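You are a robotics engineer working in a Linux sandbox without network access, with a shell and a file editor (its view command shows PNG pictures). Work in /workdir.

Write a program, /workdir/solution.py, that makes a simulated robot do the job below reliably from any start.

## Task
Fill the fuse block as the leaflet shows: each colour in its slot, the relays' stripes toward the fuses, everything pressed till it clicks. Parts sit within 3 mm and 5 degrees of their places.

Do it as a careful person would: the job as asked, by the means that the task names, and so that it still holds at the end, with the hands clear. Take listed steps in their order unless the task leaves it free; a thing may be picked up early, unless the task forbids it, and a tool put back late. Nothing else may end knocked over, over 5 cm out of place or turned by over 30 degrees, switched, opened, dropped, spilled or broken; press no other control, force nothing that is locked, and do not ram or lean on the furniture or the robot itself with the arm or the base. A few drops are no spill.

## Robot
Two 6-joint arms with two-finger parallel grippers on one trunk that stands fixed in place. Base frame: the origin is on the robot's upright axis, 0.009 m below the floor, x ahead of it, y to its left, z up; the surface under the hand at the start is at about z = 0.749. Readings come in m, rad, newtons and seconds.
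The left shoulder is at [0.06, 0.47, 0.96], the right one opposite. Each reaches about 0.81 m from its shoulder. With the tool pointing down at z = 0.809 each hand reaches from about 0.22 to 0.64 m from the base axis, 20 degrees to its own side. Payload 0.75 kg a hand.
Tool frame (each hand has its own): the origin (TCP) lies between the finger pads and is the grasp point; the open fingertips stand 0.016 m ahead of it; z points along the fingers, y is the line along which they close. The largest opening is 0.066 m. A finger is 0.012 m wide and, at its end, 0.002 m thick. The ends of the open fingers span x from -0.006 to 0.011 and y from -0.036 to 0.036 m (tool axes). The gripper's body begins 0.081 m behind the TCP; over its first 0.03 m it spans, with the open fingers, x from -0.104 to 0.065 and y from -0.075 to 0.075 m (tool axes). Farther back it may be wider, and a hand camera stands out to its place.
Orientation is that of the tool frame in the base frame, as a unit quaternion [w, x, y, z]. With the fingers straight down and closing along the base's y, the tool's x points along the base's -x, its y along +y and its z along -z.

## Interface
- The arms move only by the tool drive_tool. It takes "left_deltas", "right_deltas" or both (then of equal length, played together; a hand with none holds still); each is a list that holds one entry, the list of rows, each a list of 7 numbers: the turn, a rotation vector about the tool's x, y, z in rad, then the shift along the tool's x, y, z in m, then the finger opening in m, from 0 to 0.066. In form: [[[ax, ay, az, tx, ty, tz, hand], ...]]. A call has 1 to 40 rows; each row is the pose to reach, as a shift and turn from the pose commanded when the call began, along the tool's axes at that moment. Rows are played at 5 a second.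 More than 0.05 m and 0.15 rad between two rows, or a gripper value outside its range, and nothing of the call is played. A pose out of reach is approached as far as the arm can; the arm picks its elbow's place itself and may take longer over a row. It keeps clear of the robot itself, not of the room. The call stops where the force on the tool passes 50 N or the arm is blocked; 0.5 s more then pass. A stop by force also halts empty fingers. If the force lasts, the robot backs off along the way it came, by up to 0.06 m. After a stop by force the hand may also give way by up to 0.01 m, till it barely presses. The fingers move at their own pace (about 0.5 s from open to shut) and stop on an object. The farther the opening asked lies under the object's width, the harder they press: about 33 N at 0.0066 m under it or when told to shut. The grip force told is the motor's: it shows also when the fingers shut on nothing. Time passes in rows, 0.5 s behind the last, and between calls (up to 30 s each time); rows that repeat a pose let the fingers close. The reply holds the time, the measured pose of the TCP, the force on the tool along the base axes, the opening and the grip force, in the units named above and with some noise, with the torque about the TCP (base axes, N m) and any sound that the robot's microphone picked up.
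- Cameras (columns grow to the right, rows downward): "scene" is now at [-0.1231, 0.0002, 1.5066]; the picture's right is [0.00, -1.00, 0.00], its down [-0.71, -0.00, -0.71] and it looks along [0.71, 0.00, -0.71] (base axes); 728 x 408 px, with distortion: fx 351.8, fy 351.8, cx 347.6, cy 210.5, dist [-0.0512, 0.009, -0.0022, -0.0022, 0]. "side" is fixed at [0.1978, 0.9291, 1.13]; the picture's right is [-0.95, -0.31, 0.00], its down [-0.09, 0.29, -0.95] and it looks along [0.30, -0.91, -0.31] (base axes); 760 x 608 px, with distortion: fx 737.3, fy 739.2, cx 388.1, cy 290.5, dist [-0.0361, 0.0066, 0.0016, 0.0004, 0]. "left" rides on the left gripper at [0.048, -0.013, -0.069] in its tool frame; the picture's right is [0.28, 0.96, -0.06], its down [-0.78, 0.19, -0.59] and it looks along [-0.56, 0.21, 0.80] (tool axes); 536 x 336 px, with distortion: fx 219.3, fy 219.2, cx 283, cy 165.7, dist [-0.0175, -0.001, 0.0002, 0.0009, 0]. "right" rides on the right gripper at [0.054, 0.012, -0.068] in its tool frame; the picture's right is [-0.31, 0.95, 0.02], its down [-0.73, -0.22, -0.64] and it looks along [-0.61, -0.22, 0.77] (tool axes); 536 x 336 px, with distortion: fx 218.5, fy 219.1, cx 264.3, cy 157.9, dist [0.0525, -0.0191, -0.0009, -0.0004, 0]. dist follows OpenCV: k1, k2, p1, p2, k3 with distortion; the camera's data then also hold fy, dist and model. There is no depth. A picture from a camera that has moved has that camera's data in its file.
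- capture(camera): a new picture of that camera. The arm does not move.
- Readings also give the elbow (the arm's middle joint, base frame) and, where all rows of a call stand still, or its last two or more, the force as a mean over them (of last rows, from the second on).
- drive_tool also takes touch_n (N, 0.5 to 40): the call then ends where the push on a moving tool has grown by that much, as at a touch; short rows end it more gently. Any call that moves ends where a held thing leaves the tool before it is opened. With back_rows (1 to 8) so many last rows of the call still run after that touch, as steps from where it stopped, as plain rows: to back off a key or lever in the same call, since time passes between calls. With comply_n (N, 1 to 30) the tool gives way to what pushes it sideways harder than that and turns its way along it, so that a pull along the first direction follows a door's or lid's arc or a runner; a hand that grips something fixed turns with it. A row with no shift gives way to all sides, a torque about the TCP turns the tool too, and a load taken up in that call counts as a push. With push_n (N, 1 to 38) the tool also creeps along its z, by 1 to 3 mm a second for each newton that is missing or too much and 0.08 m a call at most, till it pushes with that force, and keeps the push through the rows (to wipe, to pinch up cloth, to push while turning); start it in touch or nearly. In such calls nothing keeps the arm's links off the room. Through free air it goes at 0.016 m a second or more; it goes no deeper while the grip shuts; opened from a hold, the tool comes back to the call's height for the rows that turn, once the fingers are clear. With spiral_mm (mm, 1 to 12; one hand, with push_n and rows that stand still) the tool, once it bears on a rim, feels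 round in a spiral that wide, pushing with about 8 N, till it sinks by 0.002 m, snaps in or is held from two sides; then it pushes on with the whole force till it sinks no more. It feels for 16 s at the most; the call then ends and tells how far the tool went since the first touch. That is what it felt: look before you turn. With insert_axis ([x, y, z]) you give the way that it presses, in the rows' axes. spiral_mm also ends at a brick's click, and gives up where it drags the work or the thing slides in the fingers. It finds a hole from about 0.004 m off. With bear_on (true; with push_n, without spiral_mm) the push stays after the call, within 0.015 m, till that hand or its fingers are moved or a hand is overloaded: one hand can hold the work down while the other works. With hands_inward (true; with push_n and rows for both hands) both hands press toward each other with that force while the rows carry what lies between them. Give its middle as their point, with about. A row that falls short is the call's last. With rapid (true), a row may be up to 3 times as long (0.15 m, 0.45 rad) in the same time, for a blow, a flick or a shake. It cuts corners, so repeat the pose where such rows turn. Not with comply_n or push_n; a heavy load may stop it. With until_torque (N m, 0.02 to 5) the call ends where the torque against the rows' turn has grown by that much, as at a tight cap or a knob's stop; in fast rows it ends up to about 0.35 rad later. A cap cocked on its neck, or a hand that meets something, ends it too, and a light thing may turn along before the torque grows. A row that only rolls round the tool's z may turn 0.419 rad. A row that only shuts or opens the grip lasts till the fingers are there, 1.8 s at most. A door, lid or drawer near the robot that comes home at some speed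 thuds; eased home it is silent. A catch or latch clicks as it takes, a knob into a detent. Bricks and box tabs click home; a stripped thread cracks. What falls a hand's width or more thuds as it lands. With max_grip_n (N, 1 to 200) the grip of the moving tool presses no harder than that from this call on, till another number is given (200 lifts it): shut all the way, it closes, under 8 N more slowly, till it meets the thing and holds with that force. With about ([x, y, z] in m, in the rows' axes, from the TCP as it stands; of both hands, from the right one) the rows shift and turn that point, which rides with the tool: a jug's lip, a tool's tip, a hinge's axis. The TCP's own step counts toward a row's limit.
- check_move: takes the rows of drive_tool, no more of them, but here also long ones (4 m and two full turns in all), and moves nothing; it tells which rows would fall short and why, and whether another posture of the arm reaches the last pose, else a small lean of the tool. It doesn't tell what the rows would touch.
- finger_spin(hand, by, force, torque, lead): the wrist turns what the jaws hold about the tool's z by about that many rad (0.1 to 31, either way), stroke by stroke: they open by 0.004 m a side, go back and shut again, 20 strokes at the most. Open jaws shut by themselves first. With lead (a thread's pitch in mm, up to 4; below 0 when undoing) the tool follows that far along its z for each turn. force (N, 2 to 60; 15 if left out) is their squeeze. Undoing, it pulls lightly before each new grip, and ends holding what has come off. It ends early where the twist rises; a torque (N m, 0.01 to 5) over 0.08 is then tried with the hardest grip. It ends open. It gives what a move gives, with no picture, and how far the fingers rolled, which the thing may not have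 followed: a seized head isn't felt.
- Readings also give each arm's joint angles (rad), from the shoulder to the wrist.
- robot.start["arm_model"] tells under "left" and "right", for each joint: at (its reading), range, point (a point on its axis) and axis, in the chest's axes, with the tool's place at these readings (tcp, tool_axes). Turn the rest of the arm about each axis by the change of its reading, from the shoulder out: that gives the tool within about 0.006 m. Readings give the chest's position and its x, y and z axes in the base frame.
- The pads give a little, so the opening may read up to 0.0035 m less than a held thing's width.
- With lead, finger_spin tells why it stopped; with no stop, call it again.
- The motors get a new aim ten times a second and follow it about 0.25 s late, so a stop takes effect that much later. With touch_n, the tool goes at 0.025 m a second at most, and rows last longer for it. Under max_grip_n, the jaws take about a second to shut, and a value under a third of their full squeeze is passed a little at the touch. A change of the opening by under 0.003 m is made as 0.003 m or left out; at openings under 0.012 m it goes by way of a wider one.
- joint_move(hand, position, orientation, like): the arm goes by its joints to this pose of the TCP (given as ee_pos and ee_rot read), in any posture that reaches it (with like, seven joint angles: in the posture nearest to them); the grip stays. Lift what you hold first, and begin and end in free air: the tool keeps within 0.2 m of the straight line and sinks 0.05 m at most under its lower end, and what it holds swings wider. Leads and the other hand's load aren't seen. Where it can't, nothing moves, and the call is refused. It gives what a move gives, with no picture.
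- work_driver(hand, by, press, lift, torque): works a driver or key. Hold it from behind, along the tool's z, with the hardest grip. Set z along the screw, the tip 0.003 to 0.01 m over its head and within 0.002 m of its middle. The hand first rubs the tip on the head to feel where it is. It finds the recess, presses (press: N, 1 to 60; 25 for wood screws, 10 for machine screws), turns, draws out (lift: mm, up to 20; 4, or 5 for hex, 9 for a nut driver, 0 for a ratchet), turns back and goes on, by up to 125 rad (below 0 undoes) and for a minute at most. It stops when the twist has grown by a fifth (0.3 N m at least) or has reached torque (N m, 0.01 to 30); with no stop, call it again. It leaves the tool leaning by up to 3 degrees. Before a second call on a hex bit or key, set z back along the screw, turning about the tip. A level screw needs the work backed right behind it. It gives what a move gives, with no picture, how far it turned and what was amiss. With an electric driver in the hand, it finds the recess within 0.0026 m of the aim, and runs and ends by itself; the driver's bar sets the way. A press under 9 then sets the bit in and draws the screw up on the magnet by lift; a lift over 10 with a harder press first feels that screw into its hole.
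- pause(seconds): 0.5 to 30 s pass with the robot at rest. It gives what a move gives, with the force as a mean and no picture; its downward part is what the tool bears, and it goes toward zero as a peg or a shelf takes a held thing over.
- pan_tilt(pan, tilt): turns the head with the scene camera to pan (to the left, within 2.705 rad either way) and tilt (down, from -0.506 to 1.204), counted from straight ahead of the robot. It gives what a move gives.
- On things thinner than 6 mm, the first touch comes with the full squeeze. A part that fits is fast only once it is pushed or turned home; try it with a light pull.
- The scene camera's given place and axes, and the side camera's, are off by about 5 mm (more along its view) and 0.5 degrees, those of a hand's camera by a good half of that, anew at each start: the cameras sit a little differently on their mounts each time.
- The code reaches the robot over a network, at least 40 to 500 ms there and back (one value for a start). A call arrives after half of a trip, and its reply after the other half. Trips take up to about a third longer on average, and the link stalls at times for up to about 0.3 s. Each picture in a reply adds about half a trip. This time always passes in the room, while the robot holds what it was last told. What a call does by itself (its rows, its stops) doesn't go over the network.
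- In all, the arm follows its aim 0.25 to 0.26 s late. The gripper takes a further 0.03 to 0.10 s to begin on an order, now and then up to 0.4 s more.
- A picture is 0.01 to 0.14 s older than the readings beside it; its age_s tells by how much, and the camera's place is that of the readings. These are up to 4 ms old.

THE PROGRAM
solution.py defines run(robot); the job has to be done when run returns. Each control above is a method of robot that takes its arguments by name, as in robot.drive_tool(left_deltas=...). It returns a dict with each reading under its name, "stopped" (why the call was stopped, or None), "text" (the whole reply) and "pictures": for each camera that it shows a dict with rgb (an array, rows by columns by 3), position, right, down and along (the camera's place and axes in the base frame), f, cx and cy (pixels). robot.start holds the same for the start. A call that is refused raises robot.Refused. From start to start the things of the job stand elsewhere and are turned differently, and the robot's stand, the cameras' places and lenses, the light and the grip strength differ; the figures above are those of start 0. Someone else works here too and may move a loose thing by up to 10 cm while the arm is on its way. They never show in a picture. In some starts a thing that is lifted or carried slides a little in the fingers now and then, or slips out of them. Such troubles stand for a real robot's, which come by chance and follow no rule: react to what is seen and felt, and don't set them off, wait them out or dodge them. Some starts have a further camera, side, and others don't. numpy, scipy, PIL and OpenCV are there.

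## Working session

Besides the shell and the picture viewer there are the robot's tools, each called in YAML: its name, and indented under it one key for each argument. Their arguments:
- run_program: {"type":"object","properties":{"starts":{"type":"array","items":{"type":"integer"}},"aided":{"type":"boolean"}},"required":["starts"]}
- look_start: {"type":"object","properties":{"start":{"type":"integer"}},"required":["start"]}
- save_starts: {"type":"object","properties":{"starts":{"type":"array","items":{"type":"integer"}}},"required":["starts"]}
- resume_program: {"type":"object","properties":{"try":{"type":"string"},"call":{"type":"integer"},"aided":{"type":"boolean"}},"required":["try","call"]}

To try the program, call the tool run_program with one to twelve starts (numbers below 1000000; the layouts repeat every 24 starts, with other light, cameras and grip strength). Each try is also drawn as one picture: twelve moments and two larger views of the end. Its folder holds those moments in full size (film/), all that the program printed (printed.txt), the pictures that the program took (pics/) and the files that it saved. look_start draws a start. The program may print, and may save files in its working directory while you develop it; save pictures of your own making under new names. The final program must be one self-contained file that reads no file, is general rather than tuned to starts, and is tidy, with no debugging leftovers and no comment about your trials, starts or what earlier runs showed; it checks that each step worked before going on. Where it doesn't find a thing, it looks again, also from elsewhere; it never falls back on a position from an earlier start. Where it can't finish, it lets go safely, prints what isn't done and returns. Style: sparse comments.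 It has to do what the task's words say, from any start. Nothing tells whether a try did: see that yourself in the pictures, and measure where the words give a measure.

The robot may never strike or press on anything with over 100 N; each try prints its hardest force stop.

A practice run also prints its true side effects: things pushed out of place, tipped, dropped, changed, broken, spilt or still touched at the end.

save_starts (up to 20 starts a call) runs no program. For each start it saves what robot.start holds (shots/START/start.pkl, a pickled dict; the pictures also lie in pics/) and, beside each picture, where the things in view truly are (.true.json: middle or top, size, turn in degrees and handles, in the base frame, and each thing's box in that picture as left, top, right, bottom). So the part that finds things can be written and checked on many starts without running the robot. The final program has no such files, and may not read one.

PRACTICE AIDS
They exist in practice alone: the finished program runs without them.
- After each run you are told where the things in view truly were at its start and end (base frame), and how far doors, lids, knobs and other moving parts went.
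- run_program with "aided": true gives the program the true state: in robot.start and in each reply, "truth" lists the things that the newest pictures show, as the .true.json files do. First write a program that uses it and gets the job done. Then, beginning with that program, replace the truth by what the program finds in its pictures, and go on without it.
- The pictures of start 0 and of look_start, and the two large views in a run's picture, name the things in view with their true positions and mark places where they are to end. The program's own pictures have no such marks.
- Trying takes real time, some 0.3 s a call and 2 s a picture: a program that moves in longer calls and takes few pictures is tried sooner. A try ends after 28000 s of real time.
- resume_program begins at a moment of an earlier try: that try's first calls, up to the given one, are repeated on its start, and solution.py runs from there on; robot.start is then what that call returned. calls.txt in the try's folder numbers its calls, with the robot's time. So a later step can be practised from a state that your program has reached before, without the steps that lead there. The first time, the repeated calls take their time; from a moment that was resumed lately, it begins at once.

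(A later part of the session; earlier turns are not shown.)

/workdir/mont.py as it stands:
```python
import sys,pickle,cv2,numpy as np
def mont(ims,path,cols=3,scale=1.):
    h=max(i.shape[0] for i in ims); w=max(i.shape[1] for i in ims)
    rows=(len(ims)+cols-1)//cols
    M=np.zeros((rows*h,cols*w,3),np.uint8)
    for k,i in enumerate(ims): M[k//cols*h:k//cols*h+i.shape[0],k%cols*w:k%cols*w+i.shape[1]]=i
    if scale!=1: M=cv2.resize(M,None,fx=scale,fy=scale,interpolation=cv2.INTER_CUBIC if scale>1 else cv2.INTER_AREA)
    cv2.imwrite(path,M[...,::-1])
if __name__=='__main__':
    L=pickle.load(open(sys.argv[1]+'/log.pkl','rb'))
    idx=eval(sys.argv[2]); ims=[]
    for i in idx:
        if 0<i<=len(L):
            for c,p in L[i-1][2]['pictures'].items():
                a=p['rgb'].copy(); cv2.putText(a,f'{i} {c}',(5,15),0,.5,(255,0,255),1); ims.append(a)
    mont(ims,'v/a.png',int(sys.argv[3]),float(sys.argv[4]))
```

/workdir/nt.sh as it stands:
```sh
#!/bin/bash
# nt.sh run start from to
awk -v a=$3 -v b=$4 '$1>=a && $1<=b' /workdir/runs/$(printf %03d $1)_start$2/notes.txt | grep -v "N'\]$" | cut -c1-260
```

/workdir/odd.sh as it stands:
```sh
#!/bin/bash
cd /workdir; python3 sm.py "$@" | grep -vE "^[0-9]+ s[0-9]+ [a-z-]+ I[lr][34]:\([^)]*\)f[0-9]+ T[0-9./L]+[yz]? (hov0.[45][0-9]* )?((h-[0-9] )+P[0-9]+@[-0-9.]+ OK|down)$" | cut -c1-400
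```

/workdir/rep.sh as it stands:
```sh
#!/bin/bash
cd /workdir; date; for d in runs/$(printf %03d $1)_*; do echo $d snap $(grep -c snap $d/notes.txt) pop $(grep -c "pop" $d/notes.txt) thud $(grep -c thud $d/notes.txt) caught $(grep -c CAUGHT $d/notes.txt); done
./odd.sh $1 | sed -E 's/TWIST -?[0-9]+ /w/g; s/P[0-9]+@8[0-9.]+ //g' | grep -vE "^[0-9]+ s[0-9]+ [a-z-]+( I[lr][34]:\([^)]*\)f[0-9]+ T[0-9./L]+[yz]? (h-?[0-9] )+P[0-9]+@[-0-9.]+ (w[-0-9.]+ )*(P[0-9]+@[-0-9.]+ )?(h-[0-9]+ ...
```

run_program:
  starts: [48,50,51,52,53,55]

```text
start 48: the program ran to its end; ended at 1765 s after 917 calls; force stops 0; side effects: none; picture: runs/039_start48/film.png
truly, at the start (base frame, m): fuse block middle [0.497, 0.038, 0.783], turned -88.0 degrees; cube relay middle [0.457, -0.374, 0.763], turned 73.0 degrees; cube relay middle [0.469, 0.372, 0.777], turned 151.0 degrees; cube relay middle [0.478, 0.318, 0.777], turned 45.0 degrees; cube relay middle [0.377, -0.257, 0.763], turned 149.0 degrees; cube relay middle [0.525, -0.13, 0.763], turned 25.0 degrees; flasher can middle [0.652, -0.326, 0.764], turned 25.0 degrees; blade fuse middle [0.515, 0.453, 0.753], turned 159.0 degrees; blade fuse middle [0.351, 0.414, 0.753], turned 6.0 degrees; blade fuse middle [0.681, 0.342, 0.753], turned 148.0 degrees; blade fuse middle [0.406, 0.212, 0.759], turned 84.0 degrees; blade fuse middle [0.387, 0.043, 0.753], turned -170.0 degrees; blade fuse middle [0.543, 0.214, 0.753], turned 173.0 degrees; blade fuse middle [0.517, -0.293, 0.776], turned -92.0 degrees; blade fuse middle [0.49, -0.285, 0.774], turned 99.0 degrees; blade fuse middle [0.709, 0.283, 0.753], turned 21.0 degrees
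truly, at the end (base frame, m): fuse block middle [0.499, 0.039, 0.783], turned -88.0 degrees; cube relay middle [0.535, 0.153, 0.807], turned -89.0 degrees; cube relay middle [0.536, 0.108, 0.807], turned -89.0 degrees; cube relay middle [0.538, 0.063, 0.807], turned -88.0 degrees; cube relay middle [0.54, 0.018, 0.807], turned -89.0 degrees; cube relay middle [0.542, -0.027, 0.807], turned -88.0 degrees; flasher can middle [0.543, -0.072, 0.81], turned -87.0 degrees; blade fuse middle [0.489, 0.151, 0.804], turned 92.0 degrees; blade fuse middle [0.49, 0.106, 0.804], turned 92.0 degrees; blade fuse middle [0.46, -0.031, 0.804], turned 92.0 degrees; blade fuse middle [0.456, 0.059, 0.804], turned 92.0 degrees; blade fuse middle [0.455, 0.105, 0.804], turned 92.0 degrees; blade fuse middle [0.497, -0.074, 0.804], turned 92.0 degrees; blade fuse middle [0.494, 0.015, 0.805], turned -88.0 degrees; blade fuse middle [0.496, -0.029, 0.804], turned 92.0 degrees; blade fuse middle [0.453, 0.15, 0.804], turned 92.0 degrees
18 of 18 parts are seated.
steps 28

start 50: the program ran to its end; ended at 1806 s after 864 calls; force stops 0; side effects: none; picture: runs/039_start50/film.png
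truly, at the start (base frame, m): fuse block middle [0.495, -0.103, 0.782], turned -99.0 degrees; cube relay middle [0.333, -0.283, 0.762], turned 27.0 degrees; cube relay middle [0.445, -0.376, 0.777], turned 27.0 degrees; cube relay middle [0.456, -0.322, 0.777], turned -101.0 degrees; cube relay middle [0.367, -0.486, 0.762], turned 85.0 degrees; cube relay middle [0.363, -0.228, 0.762], turned -57.0 degrees; flasher can middle [0.222, -0.419, 0.763], turned 173.0 degrees; blade fuse middle [0.416, 0.289, 0.752], turned 61.0 degrees; blade fuse middle [0.718, 0.255, 0.752], turned -50.0 degrees; blade fuse middle [0.497, 0.335, 0.752], turned 136.0 degrees; blade fuse middle [0.621, 0.309, 0.752], turned 169.0 degrees; blade fuse middle [0.43, 0.117, 0.755], turned -116.0 degrees; blade fuse middle [0.597, 0.257, 0.755], turned -155.0 degrees; blade fuse middle [0.521, 0.166, 0.775], turned -99.0 degrees; blade fuse middle [0.565, 0.159, 0.775], turned -99.0 degrees; blade fuse middle [0.303, -0.06, 0.752], turned -82.0 degrees
truly, at the end (base frame, m): fuse block middle [0.494, -0.103, 0.782], turned -99.0 degrees; cube relay middle [0.53, -0.132, 0.806], turned -100.0 degrees; cube relay middle [0.523, -0.176, 0.806], turned -100.0 degrees; cube relay middle [0.537, -0.088, 0.806], turned -100.0 degrees; cube relay middle [0.552, 0.001, 0.806], turned -99.0 degrees; cube relay middle [0.545, -0.043, 0.806], turned -100.0 degrees; flasher can middle [0.516, -0.221, 0.809], turned 83.0 degrees; blade fuse middle [0.449, -0.119, 0.803], turned 81.0 degrees; blade fuse middle [0.47, -0.214, 0.803], turned 81.0 degrees; blade fuse middle [0.442, -0.163, 0.803], turned 81.0 degrees; blade fuse middle [0.456, -0.074, 0.803], turned 81.0 degrees; blade fuse middle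 [0.477, -0.169, 0.803], turned 81.0 degrees; blade fuse middle [0.499, -0.035, 0.803], turned 81.0 degrees; blade fuse middle [0.471, 0.015, 0.803], turned -99.0 degrees; blade fuse middle [0.464, -0.03, 0.803], turned -99.0 degrees; blade fuse middle [0.485, -0.125, 0.803], turned 81.0 degrees
18 of 18 parts are seated.
steps 25

start 51: the program ran to its end; ended at 1546 s after 811 calls; force stops 0; side effects: none; picture: runs/039_start51/film.png
truly, at the start (base frame, m): fuse block middle [0.498, -0.033, 0.769], turned -103.0 degrees; cube relay middle [0.38, -0.375, 0.749], turned 113.0 degrees; cube relay middle [0.501, 0.254, 0.764], turned -85.0 degrees; cube relay middle [0.525, 0.319, 0.764], turned -148.0 degrees; cube relay middle [0.44, 0.308, 0.757], turned 114.0 degrees; cube relay middle [0.663, -0.28, 0.749], turned -37.0 degrees; flasher can middle [0.374, -0.309, 0.75], turned -142.0 degrees; blade fuse middle [0.345, 0.107, 0.739], turned -7.0 degrees; blade fuse middle [0.512, 0.423, 0.739], turned -40.0 degrees; blade fuse middle [0.268, 0.264, 0.739], turned 73.0 degrees; blade fuse middle [0.402, 0.364, 0.739], turned 135.0 degrees; blade fuse middle [0.294, -0.018, 0.739], turned -32.0 degrees; blade fuse middle [0.56, 0.146, 0.739], turned 67.0 degrees; blade fuse middle [0.48, -0.308, 0.762], turned -90.0 degrees; blade fuse middle [0.524, -0.308, 0.762], turned -90.0 degrees; blade fuse middle [0.685, 0.321, 0.739], turned 162.0 degrees
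truly, at the end (base frame, m): fuse block middle [0.498, -0.033, 0.769], turned -103.0 degrees; cube relay middle [0.542, -0.021, 0.793], turned -103.0 degrees; cube relay middle [0.552, 0.023, 0.793], turned -104.0 degrees; cube relay middle [0.562, 0.067, 0.793], turned -103.0 degrees; cube relay middle [0.531, -0.065, 0.793], turned -103.0 degrees; cube relay middle [0.521, -0.108, 0.793], turned -104.0 degrees; flasher can middle [0.511, -0.152, 0.796], turned -104.0 degrees; blade fuse middle [0.518, 0.078, 0.79], turned 77.0 degrees; blade fuse middle [0.507, 0.034, 0.79], turned 77.0 degrees; blade fuse middle [0.497, -0.01, 0.79], turned 77.0 degrees; blade fuse middle [0.462, -0.002, 0.79], turned 77.0 degrees; blade fuse middle [0.472, 0.042, 0.79], turned 77.0 degrees; blade fuse middle [0.466, -0.142, 0.79], turned 77.0 degrees; blade fuse middle [0.487, -0.055, 0.791], turned 77.0 degrees; blade fuse middle [0.476, -0.098, 0.79], turned -103.0 degrees; blade fuse middle [0.483, 0.086, 0.79], turned 77.0 degrees
18 of 18 parts are seated.
steps 23

start 52: the program ran to its end; ended at 1478 s after 774 calls; force stops 0; side effects: none; picture: runs/039_start52/film.png
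truly, at the start (base frame, m): fuse block middle [0.521, -0.037, 0.783], turned -104.0 degrees; cube relay middle [0.497, -0.466, 0.763], turned 21.0 degrees; cube relay middle [0.472, -0.321, 0.777], turned 73.0 degrees; cube relay middle [0.456, -0.243, 0.777], turned -91.0 degrees; cube relay middle [0.593, -0.385, 0.763], turned 74.0 degrees; cube relay middle [0.597, -0.332, 0.763], turned 22.0 degrees; flasher can middle [0.436, -0.426, 0.764], turned 95.0 degrees; blade fuse middle [0.307, 0.067, 0.753], turned 13.0 degrees; blade fuse middle [0.697, 0.398, 0.753], turned 13.0 degrees; blade fuse middle [0.636, 0.107, 0.757], turned 34.0 degrees; blade fuse middle [0.394, 0.243, 0.753], turned -88.0 degrees; blade fuse middle [0.456, 0.363, 0.753], turned 13.0 degrees; blade fuse middle [0.402, -0.016, 0.753], turned -113.0 degrees; blade fuse middle [0.54, 0.228, 0.776], turned -106.0 degrees; blade fuse middle [0.582, 0.216, 0.776], turned -106.0 degrees; blade fuse middle [0.519, 0.427, 0.753], turned -140.0 degrees
truly, at the end (base frame, m): fuse block middle [0.521, -0.037, 0.783], turned -104.0 degrees; cube relay middle [0.554, -0.068, 0.806], turned -104.0 degrees; cube relay middle [0.543, -0.112, 0.807], turned -104.0 degrees; cube relay middle [0.587, 0.063, 0.807], turned -105.0 degrees; cube relay middle [0.565, -0.025, 0.807], turned -104.0 degrees; cube relay middle [0.576, 0.019, 0.807], turned -104.0 degrees; flasher can middle [0.532, -0.156, 0.81], turned -106.0 degrees; blade fuse middle [0.474, -0.048, 0.804], turned 76.0 degrees; blade fuse middle [0.532, 0.031, 0.804], turned 76.0 degrees; blade fuse middle [0.463, -0.092, 0.804], turned 76.0 degrees; blade fuse middle [0.509, -0.057, 0.804], turned 76.0 degrees; blade fuse middle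 [0.498, -0.1, 0.804], turned 76.0 degrees; blade fuse middle [0.487, -0.144, 0.804], turned 76.0 degrees; blade fuse middle [0.508, 0.083, 0.804], turned 76.0 degrees; blade fuse middle [0.497, 0.039, 0.804], turned -104.0 degrees; blade fuse middle [0.486, -0.004, 0.804], turned 76.0 degrees
18 of 18 parts are seated.
steps 24

start 53: the program ran to its end; ended at 1378 s after 755 calls; force stops 0; side effects: none; picture: runs/039_start53/film.png
truly, at the start (base frame, m): fuse block middle [0.535, 0.014, 0.77], turned -85.0 degrees; cube relay middle [0.668, -0.321, 0.75], turned -107.0 degrees; cube relay middle [0.529, -0.22, 0.764], turned -102.0 degrees; cube relay middle [0.528, -0.275, 0.764], turned -132.0 degrees; cube relay middle [0.461, -0.328, 0.758], turned -77.0 degrees; cube relay middle [0.402, -0.293, 0.75], turned -113.0 degrees; flasher can middle [0.595, -0.411, 0.751], turned 131.0 degrees; blade fuse middle [0.489, 0.391, 0.74], turned -83.0 degrees; blade fuse middle [0.682, 0.309, 0.74], turned -152.0 degrees; blade fuse middle [0.346, 0.358, 0.74], turned 36.0 degrees; blade fuse middle [0.312, 0.005, 0.74], turned 101.0 degrees; blade fuse middle [0.618, 0.207, 0.744], turned -156.0 degrees; blade fuse middle [0.525, 0.374, 0.743], turned -126.0 degrees; blade fuse middle [0.494, 0.295, 0.754], turned -80.0 degrees; blade fuse middle [0.519, 0.271, 0.763], turned -81.0 degrees; blade fuse middle [0.644, 0.42, 0.74], turned -170.0 degrees
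truly, at the end (base frame, m): fuse block middle [0.53, 0.01, 0.77], turned -86.0 degrees; cube relay middle [0.563, 0.125, 0.794], turned -87.0 degrees; cube relay middle [0.574, -0.054, 0.794], turned -86.0 degrees; cube relay middle [0.571, -0.01, 0.794], turned -86.0 degrees; cube relay middle [0.568, 0.035, 0.794], turned -87.0 degrees; cube relay middle [0.566, 0.08, 0.794], turned -87.0 degrees; flasher can middle [0.577, -0.099, 0.797], turned -86.0 degrees; blade fuse middle [0.49, -0.015, 0.791], turned 94.0 degrees; blade fuse middle [0.531, -0.103, 0.791], turned 94.0 degrees; blade fuse middle [0.523, 0.033, 0.791], turned 94.0 degrees; blade fuse middle [0.487, 0.03, 0.791], turned 94.0 degrees; blade fuse middle [0.484, 0.075, 0.791], turned 94.0 degrees; blade fuse middle [0.52, 0.078, 0.791], turned 94.0 degrees; blade fuse middle [0.481, 0.12, 0.791], turned -86.0 degrees; blade fuse middle [0.528, -0.057, 0.791], turned -86.0 degrees; blade fuse middle [0.525, -0.012, 0.791], turned 94.0 degrees
18 of 18 parts are seated.
steps 23

start 55: the program ran to its end; ended at 1640 s after 824 calls; force stops 1, the hardest at 50 N; side effects: none; picture: runs/039_start55/film.png
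truly, at the start (base frame, m): fuse block middle [0.501, 0.124, 0.778], turned -86.0 degrees; cube relay middle [0.724, -0.182, 0.758], turned 177.0 degrees; cube relay middle [0.369, 0.399, 0.766], turned -155.0 degrees; cube relay middle [0.439, 0.439, 0.773], turned -126.0 degrees; cube relay middle [0.403, 0.374, 0.766], turned 74.0 degrees; cube relay middle [0.638, -0.191, 0.758], turned -62.0 degrees; flasher can middle [0.643, -0.258, 0.759], turned 149.0 degrees; blade fuse middle [0.461, 0.484, 0.751], turned -177.0 degrees; blade fuse middle [0.346, 0.188, 0.749], turned -30.0 degrees; blade fuse middle [0.565, -0.196, 0.764], turned 108.0 degrees; blade fuse middle [0.593, 0.371, 0.749], turned -116.0 degrees; blade fuse middle [0.463, 0.55, 0.749], turned 136.0 degrees; blade fuse middle [0.27, 0.319, 0.749], turned 136.0 degrees; blade fuse middle [0.491, -0.14, 0.771], turned -85.0 degrees; blade fuse middle [0.535, -0.137, 0.771], turned -85.0 degrees; blade fuse middle [0.541, 0.476, 0.753], turned -169.0 degrees
truly, at the end (base frame, m): fuse block middle [0.501, 0.124, 0.778], turned -86.0 degrees; cube relay middle [0.539, 0.15, 0.802], turned -86.0 degrees; cube relay middle [0.536, 0.194, 0.802], turned -86.0 degrees; cube relay middle [0.542, 0.105, 0.802], turned -86.0 degrees; cube relay middle [0.533, 0.239, 0.802], turned -86.0 degrees; cube relay middle [0.545, 0.06, 0.802], turned -86.0 degrees; flasher can middle [0.549, 0.015, 0.805], turned -86.0 degrees; blade fuse middle [0.487, 0.236, 0.8], turned 94.0 degrees; blade fuse middle [0.49, 0.191, 0.8], turned 94.0 degrees; blade fuse middle [0.464, 0.054, 0.799], turned 94.0 degrees; blade fuse middle [0.457, 0.144, 0.8], turned 94.0 degrees; blade fuse middle [0.454, 0.189,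 0.8], turned 94.0 degrees; blade fuse middle [0.503, 0.012, 0.8], turned 94.0 degrees; blade fuse middle [0.451, 0.234, 0.799], turned -86.0 degrees; blade fuse middle [0.5, 0.056, 0.8], turned -86.0 degrees; blade fuse middle [0.496, 0.102, 0.799], turned 94.0 degrees
18 of 18 parts are seated.
steps 26
```

```bash
cd /workdir && ./rep.sh 39
```

```text
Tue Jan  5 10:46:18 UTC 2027
runs/039_start48 snap 18 pop 0 thud 0 caught 0
runs/039_start50 snap 18 pop 0 thud 0 caught 0
runs/039_start51 snap 18 pop 0 thud 0 caught 0
runs/039_start52 snap 18 pop 0 thud 0 caught 0
runs/039_start53 snap 18 pop 0 thud 0 caught 0
runs/039_start55 snap 18 pop 0 thud 0 caught 0
## runs/039_start48 902 1731.9 ==== seat 0 relay black cpu 291 wall 2205 rss 745
137 s3 bla-relay Ir3:(0.38,-0.26,t90,w0.95)f12 T2.4/36/54 h2 h1 h-1 h-1 FAILED h2 h2 h-1 h-1 FAILED h2 h0 h-1 P27@7.1 w6.7 w6.3 P38@2.8 OK
749 s13 red-fuse Il3:red-fuse(0.39,0.05,t90,w0.88)>Nonef141 stock stock
## runs/039_start50 851 1782.8 ==== seat 0 relay black cpu 255 wall 2225 rss 745
82 s5 whi-can tight way -8.7 tight way -8.5 Ir3:(0.23,-0.41,t90,w0.88)f0 T1.8/41/60 h-0 h-0 h-0 h-0 FAILED h-1 h-0 h-1 h-0 FAILED h-1 h-1 h-1 h-1 FAILED h-1 h-1 h-1 h-1 FAILED TROUBLE the part would not go in down
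## runs/039_start51 796 1513.4 ==== seat 0 relay black cpu 243 wall 2009 rss 745
293 s8 ora-fuse tight way -17.0 Il5:(0.27,0.27,t90,w0.91)f47 T1.8/52/38 h-2 h-3 P38@3.0 h-8 TAMP 0.83 f57 TAMPED False [3.1 1.5 6.3] TAMP 0.78 f58 TAMPED True [-0.6 -0.6 -1.9] OK
596 s13 red-fuse Il3:(0.27,0.07,t90,w0.91)f111 T1.2/52/38 h2 h-0 h-1 h-1 FAILED h1 h-1 h-1 P27@5.3 OK
## runs/039_start52 759 1445.5 ==== seat 0 relay black cpu 251 wall 1859 rss 745
160 s2 bla-relay Ir3:(0.59,-0.39,t90,w0.91)f19 T2.5/52/38 h-3 h-4 P38@1.2 h-11 TAMP 0.77 f27 TAMPED False [-0.9 1.3 1.5] TAMP 0.84 f28 TAMPED True [ 0.7 1.3 -0.4] OK
## runs/039_start53 740 1345.8 ==== seat 0 relay black cpu 236 wall 1801 rss 745
368 s10 red-fuse Il3:(0.51,0.28,t0,w0.85)f65 T5.1/47/47y b0 h-7 P20@-1.3 OK
## runs/039_start55 811 1618.9 ==== seat 0 relay black cpu 342 wall 2103 rss 745
359 s0 bla-relay Il3:(0.40,0.37,t90,w0.95)f62 T7.8/52/38 h-4 P33@4.8 held0.41f69 h-7 TAMP 0.74 f70 TAMPED True [ 3.4 -3.1 1.9] OK
```

```bash
cd /workdir && grep -n -B8 -A8 "stopped" runs/039_start55/notes.txt | cut -c1-250; ./nt.sh 39 50 82 200 | grep -vE "withdraw|settle"
```

```text
289-395 875.9     settle [-0.6  0.5 -1.2]
290-396 877.7     tips [1.6 2.  5.5]
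291-397 878.9   press 20 840.1 [6.1, -3.3, 20.5] 196 False
292-397 878.9     tips [2.4 3.5 5. ]
293-398 880.0   press 27 839.9 [1.0, -1.6, 26.1] 195 False
294-398 880.0     tips [3.1 3.9 4.7]
295-399 881.2   press 33 839.7 [-0.7, 0.1, 31.8] 195 False
296-399 881.2     tips [3.2 4.2 4.5]
297:400 882.5    # drive_tool ['heard: snap', 'stopped in row 2 (left hand): the force on the tool passed its limit at 50 N (the readings are from after the stop); the commanded pose is now the measured one']
298-400 882.5     tips [3.5 3.4 1.9]
299-400 882.5   TAMPED True [ 3.4 -3.1  1.9]
300-402 885.3 SEATED 0
301-402 885.3 ==== seat 11 fuse green cpu 269 wall 1168 rss 745
302-402 885.3  plan 1.4 1.4 0 green-fuse(0.28,0.32,t90,w0.94)
303-409 896.6  inspect left 3 green-fuse(0.28,0.32,t90,w0.94) -> green-fuse(0.28,0.32,t90,w0.92) [-0.1 -0.3 -0.5] 0.34 140 f71 f72 f73
304-409 896.6  take 1.4 tilt 52 38 lean 0  [ 0.  3. -1.] 29.2 42.2
305-411 902.1   hover 0.85 [-0.4 -0.5 -0.2] f74
82 195.5 colours [5, 6, 5, 5, 6, 6, 4, 3, 1, 2, 0, 3, 2, 0, 2, 4, 1, 0]
82 195.5 stock black-relay(0.46,-0.32,t1,w1.02) red-cap(0.25,-0.20,t0,w0.95) blue-fuse(0.42,0.29,t90,w0.94) yellow-fuse(0.30,-0.06,t90,w0.94) black-relay(0.34,-0.28,t90,w0.93) orange-fuse(0.50,0.34,t90,w0.93) yellow-fuse(0.52,0.17,t0,w0.93) yellow-fuse(0.62,0.
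82 195.5 ==== seat 5 can white cpu 101 wall 320 rss 745
82 195.5  plan 2.6 0 white-can(0.22,-0.41,t90,w0.81)
84 229.8     tight way -8.7
86 233.0     tight way -8.5
88 238.3  inspect right 3 white-can(0.22,-0.41,t90,w0.81) -> white-can(0.23,-0.41,t90,w0.88) [ 0.6 -0.6  1.7] 0.05 0 f0 f1 f2
88 238.3  take 1.8 tilt 41 60 lean 0  [-0.8 -2.9  1.6] 30.0 43.0
90 248.7   hover 0.73 [-0.6 -0.2  0.2] f3
94 256.7   shut -1.1 [ 0.6 -0.   0.9  3.5  2.7 -1.1]
96 259.1   held 0.75 [ 0.3 -0.3  0.3] [ 0.1 -0.   0.1] f4
98 265.3   held 0.83 [-0.1  0.1  0.1] [ 0.2 -0.1  0.3] f5
98 265.3   block 7 0.6 [ 0.2 -0.2  0.  -1.1]
100 268.3   held 0.86 [-0.  -0.1  0.1] [ 0.1 -0.1  0.2] f6
100 268.3   block 4 8.1 [-0.4 -0.3 -0.   3.2]
105 276.9   height -0.0 [-1.1  2.1] False
106 281.8   height -0.3 [-1.6  2.3] False
107 286.8   height -0.4 [-1.7  1.8] False
108 291.8   height -0.4 [-1.7  2.3] False
108 291.8   FAILED
111 295.3   held 0.74 [-0.2 -0.2 -0. ] [-0.  -0.1  0. ] f7
111 295.3   block 7 0.1 [ 0.7 -0.3  0.  -3.4]
113 298.4   held 0.76 [0.  0.  0.1] [ 0. -0.  0.] f8
113 298.4   block 4 9.0 [-0.5 -0.1 -0.   3. ]
118 307.2   height -0.6 [-1.2  2.3] False
119 312.2   height -0.5 [-2.   1.8] False
120 317.2   height -0.6 [-2.6  1.4] False
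121 322.2   height -0.5 [-1.9  1.7] False
121 322.2   FAILED
124 325.7   held 0.73 [-0.  -0.1  0.1] [-0.  -0.1 -0. ] f9
124 325.7   block 7 0.1 [ 0.3  0.2 -0.  -2.7]
126 328.9   held 0.77 [0.  0.1 0.1] [-0. -0. -0.] f10
126 328.9   block 5 4.4 [-0.2  0.  -0.   3.1]
131 337.8   height -0.8 [-1.   1.8] False
132 342.8   height -0.6 [-1.   1.9] False
133 347.7   height -0.6 [-1.3  1.7] False
134 352.7   height -0.6 [-1.6  1.4] False
134 352.7   FAILED
137 356.3   held 0.74 [-0.  -0.1  0.1] [-0.  -0.1 -0. ] f11
137 356.3   block 7 0.2 [ 0.1 -0.1 -0.  -3.1]
139 359.2   held 0.75 [0.  0.  0.1] [-0. -0. -0.] f12
139 359.2   block 4 6.5 [-0.2  0.1 -0.   3.3]
143 366.8   height -0.6 [-0.8  1.5] False
144 371.7   height -0.7 [-2.3  1.5] False
145 376.6   height -0.7 [-2.   2.2] False
146 381.6   height -0.8 [-2.3  1.2] False
146 381.6   FAILED
147 383.5 TROUBLE the part would not go in
150 395.2   down [0.6 0.6 0. ]
151 396.6   release 12.0 [30. 30. 30. 30. 30. 30. 30. 30. 30.]
153 400.1 ==== seat 5 can white cpu 116 wall 547 rss 745
153 400.1  plan 0.4 0 white-can(0.27,0.02,t90,w0.88)
159 414.4  inspect right 3 white-can(0.27,0.02,t90,w0.88) -> white-can(0.27,0.02,t90,w0.82) [0.9 0.2 0.8] 0.03 0 f13 f14 f15
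159 414.4  take 0.4 tilt 43 47 lean 0  [0.  0.  1.6] 30.0 43.0
161 418.8   hover 0.79 [-0.3 -0.  -0.4] f16
165 426.1   shut -1.9 [ 1.1 -0.4 -0.5  0.8 -1.1  4.3]
167 428.4   held 0.82 [ 0.2 -0.7  0.2] [-0.  0. -0.] f17
169 434.4   held 0.85 [0.1 0.3 0.1] [ 0.  -0.1  0. ] f18
169 434.4   block 20 0.7 [-0.4  0.2 -0.1 -3.3]
171 437.3   held 0.75 [-0.1 -0.   0. ] [ 0.  -0.1  0. ] f19
171 437.3   block 17 1.5 [-0.2 -0.1 -0.1 -0.2]
177 447.4   height -2.6 [-0.3 -0.7] False
178 452.4   height -3.0 [-0.  -0.2] False
179 453.7   press 12 9.0 [-0.2, 0.7, 12.1] 281 False
180 455.6   TWIST 7 2.2
181 457.0   press 20 1.6 [-0.7, 0.5, 19.8] 261 False
182 458.3    # drive_tool ['heard: snap']
182 458.3   press 27 0.6 [0.5, -1.0, 28.2] 261 True
184 461.8   release 12.0 [9.5 9.5 9.4 9.4 9.4 9.4 9.4 9.4 9.4]
186 465.3 SEATED 5
186 465.3 ==== seat 0 relay black cpu 120 wall 615 rss 745
186 465.3  plan 0.7 4.9 0.6 2 black-relay(0.37,-0.49,t90,w0.81)
192 483.7  inspect right 3 black-relay(0.37,-0.49,t90,w0.81) -> black-relay(0.37,-0.49,t90,w0.88) [-1.  -0.6  0.5] 0.34 0 f20 f21 f22
192 483.7  take 0.6 tilt 46 44 lean 0  [ 0.  0. -1.] 27.6 40.6
194 487.9   hover 0.83 [ 0.3  0.4 -0.1] f23
197 494.0   shut -0.6 [ 1.1  0.5  0.4 -4.1 -1.6  1.1]
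199 496.4   held 0.62 [-0.3  0.  -0.1] [ 0.  -0.1  0. ] f24
```

```bash
cd /workdir && ./nt.sh 39 48 137 200 | grep -vE "withdraw|settle"; ./nt.sh 39 51 596 645 | grep -vE "withdraw"
```

```text
137 304.5 SEATED 5
137 304.5 ==== seat 3 relay black cpu 114 wall 476 rss 745
137 304.5  plan 0.6 2.5 2.2 1 black-relay(0.38,-0.26,t90,w0.95)
143 323.7  inspect right 3 black-relay(0.38,-0.26,t90,w0.95) -> black-relay(0.38,-0.26,t90,w0.95) [ 0.5 -0.3  1.1] 0.38 0 f12 f13 f14
143 323.7  take 2.4 tilt 36 54 lean 0  [8. 0. 3.] 27.6 40.6
145 327.8   hover 0.91 [-0.2 -0.4 -0.7] f15
149 334.2   shut -0.6 [ 0.   1.1 -0.3 -4.6  2.1  3.4]
151 336.4   held 0.84 [0.2 0.2 0.2] [ 0.  -0.  -0.1] f16
153 342.5   held 0.66 [1.1 0.4 0.7] [ 0.1  0.1 -0.1] f17
153 342.5   block 19 1.6 [-0.1  0.3 -0.1 -1.7]
155 345.0   held 0.79 [0.2 0.  0.3] [-0.  -0.1 -0. ] f18
155 345.0   block 17 0.1 [-0.1 -0.1 -0.  -0.4]
162 355.9   height 1.9 [0.8 2.1] False
163 360.8   height 1.3 [1.  1.9] False
164 365.6   height -0.6 [0.6 1.7] False
165 370.4   height -0.7 [0.2 2.2] False
165 370.4   FAILED
168 373.6   held 0.8 [-0.1 -0.   0.1] [ 0. -0. -0.] f19
168 373.6   block 20 0.9 [ 1.3  1.  -0.   6. ]
170 376.1   held 0.77 [-0.1  0.   0.1] [ 0.  -0.1 -0. ] f20
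170 376.1   block 17 0.0 [ 0.1  0.  -0.   0.3]
176 385.8   height 2.3 [-2.4  2.8] False
177 390.6   height 2.2 [-0.6  1.2] False
178 395.4   height -0.9 [1.5 1.2] False
179 400.2   height -0.8 [2.2 0.1] False
179 400.2   FAILED
182 403.4   held 0.78 [-0.1 -0.1  0.1] [-0. -0.  0.] f21
182 403.4   block 20 1.6 [-0.3 -0.4 -0.  -2.5]
184 406.0   held 0.7 [-0.2  0.   0.1] [ 0. -0. -0.] f22
184 406.0   block 16 0.6 [ 0.1 -0.2 -0.   0.5]
188 412.4   height 1.6 [-0.6  1.4] False
189 417.2   height 0.5 [0.3 0.4] False
190 422.2   height -1.4 [-0.1  0.9] False
191 423.6   press 12 9.8 [-6.4, -4.9, 9.7] 42 False
192 424.7   press 20 7.7 [-6.7, -4.9, 19.4] 39 False
193 425.9   press 27 7.1 [0.5, 0.6, 25.6] 39 False
194 427.3   TWIST 2 6.7
195 428.9   TWIST -2 6.3
196 430.1   press 33 6.3 [-2.9, -3.6, 32.6] 49 False
197 431.2    # drive_tool ['heard: snap']
197 431.2   press 38 2.8 [-10.4, -6.6, 37.8] 46 True
199 434.3   release 12.0 [3.1 3.5 3.9 4.3 4.7 5.1 5.6 6.  6.5]
596 1141.1 ==== seat 13 fuse red cpu 207 wall 1481 rss 745
596 1141.1  plan 1.8 0 red-fuse(0.27,0.07,t90,w0.91)
602 1150.5  inspect left 3 red-fuse(0.27,0.07,t90,w0.91) -> red-fuse(0.27,0.07,t90,w0.91) [ 1.6 -0.9  1.9] 0.35 10 f111 f112 f113
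602 1150.5  take 1.2 tilt 52 38 lean 0  [-0. -2. -1.] 29.2 42.2
604 1153.9   hover 0.89 [ 1.5  0.8 -0.6] f114
605 1156.2     settle [-1.   1.3  0.1]
606 1157.4     settle [ 0.5 -0.5 -1.1]
607 1159.4     settle [-0.4  0.8 -3.2]
608 1160.6     settle [-0.4  0.6 -2.1]
609 1162.4   shut -1.1 [ 2.4  0.4  2.   0.1 18.7 -0.3]
611 1164.6   held 0.81 [ 0.5 -0.1  0.4] [-0.   0.2  0.1] f115
613 1168.7   held 0.85 [0.1 0.  0.2] [-0.   0.2  0. ] f116
613 1168.7   block 12 0.1 [ 0.  -0.1  0.   0.5]
615 1171.3   held 0.87 [-0.6 -0.7  0.1] [-0.  -0.1  0.1] f117
615 1171.3   block 12 0.1 [-0.1  0.2  0.   0.2]
616 1173.4     settle [-0.1 -0.4 -0.3]
617 1175.0     settle [-0.3  0.3 -2.8]
618 1176.4     settle [-0.3  0.3 -1.9]
619 1178.8   height 1.9 [-0.3  0.9] False
620 1183.7   height -0.5 [-0.3  2.6] False
621 1188.5   height -0.6 [-0.3  3. ] False
622 1193.4   height -1.0 [-0.1  3. ] False
622 1193.4   FAILED
625 1196.6   held 0.74 [-0.5  1.1 -0.7] [-0.  -0.1  0. ] f118
625 1196.6   block 13 0.3 [ 0.3  0.1  0.  -0.6]
627 1199.3   held 0.78 [-0.   0.3 -0.3] [-0.  -0.1  0.1] f119
627 1199.3   block 12 0.1 [-0.1 -0.1  0.   0.5]
628 1201.5     settle [-0.7  0.8 -0.5]
629 1202.7     settle [ 0.2 -0.7 -0. ]
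630 1203.8     settle [-1.1 -0.2 -2.4]
631 1205.8     settle [-0.2  0.7 -2.6]
632 1207.3     settle [ 0.2  1.1 -0.9]
633 1208.6     settle [ 0.4  1.  -0.1]
634 1210.8   height 1.1 [1.3 0.5] False
635 1215.6   height -1.3 [1.2 0.6] False
636 1220.4   height -1.4 [1.3 0.8] False
637 1221.8   press 12 11.0 [1.1, -1.5, 9.2] 189 False
638 1223.0   press 20 10.0 [1.2, 0.6, 16.2] 189 False
639 1224.1    # drive_tool ['heard: snap']
639 1224.1   press 27 5.3 [4.3, -5.0, 21.1] 186 True
641 1226.3   release 11.0 [7.9 7.5 7.1 6.7 6.4 6.  5.7 5.4 5. ]
643 1229.6 SEATED 13
643 1229.6 ==== seat 15 fuse blue cpu 212 wall 1643 rss 745
643 1229.6  plan 0.5 0 blue-fuse(0.48,-0.36,t0,w0.83)
```

```bash
cd /workdir && cat lib.py fv.py | head -90; ./nt.sh 39 50 100 120; ./nt.sh 39 48 155 180
```

```text
import os; os.environ["OPENBLAS_NUM_THREADS"]="1"
import glob,json,sys
for f in sorted(glob.glob('/workdir/src/[1-9]*.py'))+['/workdir/src/dbg.py']: exec(compile(open(f).read(),f,'exec'))
from mont import mont
S=[0,24,1,25,2,3,4,5,6,7,8,9,34,11,12,13,14,15,16,17,18,19,20,21,22,23]
def truth(s):
    T={}
    for f in glob.glob(f'/workdir/shots/{s}/pics/*.true.json'):
        for t in json.load(open(f))['things']: T[tuple(t['centre'])]=t
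    return list(T.values())
def start(s): return pickle.load(open(f'/workdir/shots/{s}/start.pkl','rb'))
class Fake:
    def __init__(s,n): s.start=start(n) if isinstance(n,int) else n

import os
if os.path.exists('/workdir/v/a.png'): os.remove('/workdir/v/a.png')
RUNS={int(d.split('start')[1]):d for d in sorted(glob.glob('/workdir/runs/01[678]_*'))}
def data(s): return load(RUNS[s]+'/data.pkl')
def prep(s):
    D=data(s); rig=D['rig']
    for v in D['cal']+D['leaf']+D['survey']+[v for t,vs in D['close'] for v in vs]+[D['scene'],D['scene2']]: v.T=rig.camera(v)
    return D,rig
def pmap(f,xs):
    import multiprocessing as mp
    with mp.get_context('fork').Pool(2) as p: return p.map(f,xs,1)
cv2.setNumThreads(0)
def prep2(s):
    D,rig=prep(s); grey={}
    D['all']=D['cal']+D['leaf']+D['survey']+[v for t,vs in D['close'] for v in vs]+[D['scene'],D['scene2']]
    P=apply(rig.block(),grid((-90,-45,0,45,90),(-60,-50,-40,-25,-5,10,40,60),[0])*MM)
    for arm in rig.arms+[None]:
        grey[arm]=np.median([np.median(sample(v.rgb,v.project(P))[v.shows(v.project(P))],0) for v in D['cal']+[D['scene']] if v.arm is arm],0)
    for v in D['all']: v.grey=grey[v.arm]
    f=f'/workdir/cache/trays{s}.pkl'
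    if not os.path.exists(f): pickle.dump([(TRAYS.index(sh),T) for sh,T in find_trays(rig,D['scene'],D['survey'])],open(f,'wb'))
    rig.trays=[(TRAYS[i],T) for i,T in pickle.load(open(f,'rb'))]
    rig.cast=0.
    f=f'/workdir/cache/leaf{s}.pkl'
    if not os.path.exists(f): rig.fit_leaflet(D['survey']+D['leaf']+[D['scene']]); pickle.dump(rig.leaflet,open(f,'wb'))
    rig.leaflet=pickle.load(open(f,'rb'))
    return D,rig
PAL=np.array([(255,0,0),(255,128,0),(255,255,0),(0,255,0),(0,80,255),(200,0,255),(255,255,255)])
def pv(v): return np.clip(v.paints@PAL,0,255).astype(np.uint8)
def check(r,s,n): return Un(io.BytesIO(load(f'/workdir/runs/{r:03d}_start{s}/check.pkl')[n])).load()
# fv.py [-s size] [-f] run:idx,idx-idx ...
exec(open('lib.py').read())
def unfilm(v):
    v=copy.copy(v); v.rgb=cv2.imdecode(v.rgb,1); v.paints=v.hidden=cv2.imdecode(v.hidden,0); return v
if __name__=='__main__':
    ims=[]; size=160; full=False; half=.032; bare=False
    for a in sys.argv[1:]:
        if a=='-f': full=True; continue
        if a=='-b': bare=True; continue
        if a[:2]=='-s': size=int(a[2:]); continue
        if a[:2]=='-h': half=float(a[2:]); continue
        r,ix=a.split(':'); r,s=r.split('/'); F=load(f'runs/{int(r):03d}_start{s}/film.pkl')
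        for x in ix.split(','):
            x=x.split('-')
            for i in range(int(x[0]),min(len(F),int(x[-1])+1)):
                v,k,T=F[i]; v=unfilm(v)
                if full:
                    im=v.rgb.copy(); bare or draw(im,k.shape,v,T); cv2.putText(im,f'{s}:{i}',(2,12),0,.45,(255,0,255),1); ims.append(im)
                else: ims.append(crop(v,T[:3,3],[] if bare else [(k.shape,T)],size,half,f'{s}:{i}'))
    mont(ims,'v/a.png',min(len(ims),3 if full else 1600//size))
100 268.3   held 0.86 [-0.  -0.1  0.1] [ 0.1 -0.1  0.2] f6
100 268.3   block 4 8.1 [-0.4 -0.3 -0.   3.2]
101 270.6     settle [ 0.6 -0.3  2.2]
102 271.9     settle [ 0.6 -0.8  0.3]
103 273.2     settle [ 0.8 -0.2  0.3]
104 274.8     settle [-0.  -0.8 -0.4]
105 276.9   height -0.0 [-1.1  2.1] False
106 281.8   height -0.3 [-1.6  2.3] False
107 286.8   height -0.4 [-1.7  1.8] False
108 291.8   height -0.4 [-1.7  2.3] False
108 291.8   FAILED
111 295.3   held 0.74 [-0.2 -0.2 -0. ] [-0.  -0.1  0. ] f7
111 295.3   block 7 0.1 [ 0.7 -0.3  0.  -3.4]
113 298.4   held 0.76 [0.  0.  0.1] [ 0. -0.  0.] f8
113 298.4   block 4 9.0 [-0.5 -0.1 -0.   3. ]
114 300.8     settle [ 0.9 -1.   1.3]
115 302.2     settle [0.4 0.7 0.7]
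116 303.5     settle [-0.2 -0.3 -0. ]
117 305.1     settle [-0.4  0.6  0.6]
118 307.2   height -0.6 [-1.2  2.3] False
119 312.2   height -0.5 [-2.   1.8] False
120 317.2   height -0.6 [-2.6  1.4] False
155 345.0   held 0.79 [0.2 0.  0.3] [-0.  -0.1 -0. ] f18
155 345.0   block 17 0.1 [-0.1 -0.1 -0.  -0.4]
156 347.1     settle [0.4 1.3 1.6]
157 348.4     settle [0.4 1.1 0.3]
158 349.5     settle [-0.7  1.1  0.4]
159 350.9     settle [-1.5  1.1 -1.4]
160 352.3     settle [-1.5  1.  -0. ]
161 353.7     settle [-1.2  1.  -0.1]
162 355.9   height 1.9 [0.8 2.1] False
163 360.8   height 1.3 [1.  1.9] False
164 365.6   height -0.6 [0.6 1.7] False
165 370.4   height -0.7 [0.2 2.2] False
165 370.4   FAILED
168 373.6   held 0.8 [-0.1 -0.   0.1] [ 0. -0. -0.] f19
168 373.6   block 20 0.9 [ 1.3  1.  -0.   6. ]
170 376.1   held 0.77 [-0.1  0.   0.1] [ 0.  -0.1 -0. ] f20
170 376.1   block 17 0.0 [ 0.1  0.  -0.   0.3]
171 378.1     settle [-0.7  1.1  2.7]
172 379.3     settle [-0.6  1.5  1.9]
173 380.4     settle [-1.3 -1.5 -1.5]
174 382.1     settle [-0.  -0.5 -2.1]
175 383.4     settle [-0.  -0.5 -1.4]
176 385.8   height 2.3 [-2.4  2.8] False
177 390.6   height 2.2 [-0.6  1.2] False
178 395.4   height -0.9 [1.5 1.2] False
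179 400.2   height -0.8 [2.2 0.1] False
179 400.2   FAILED
```

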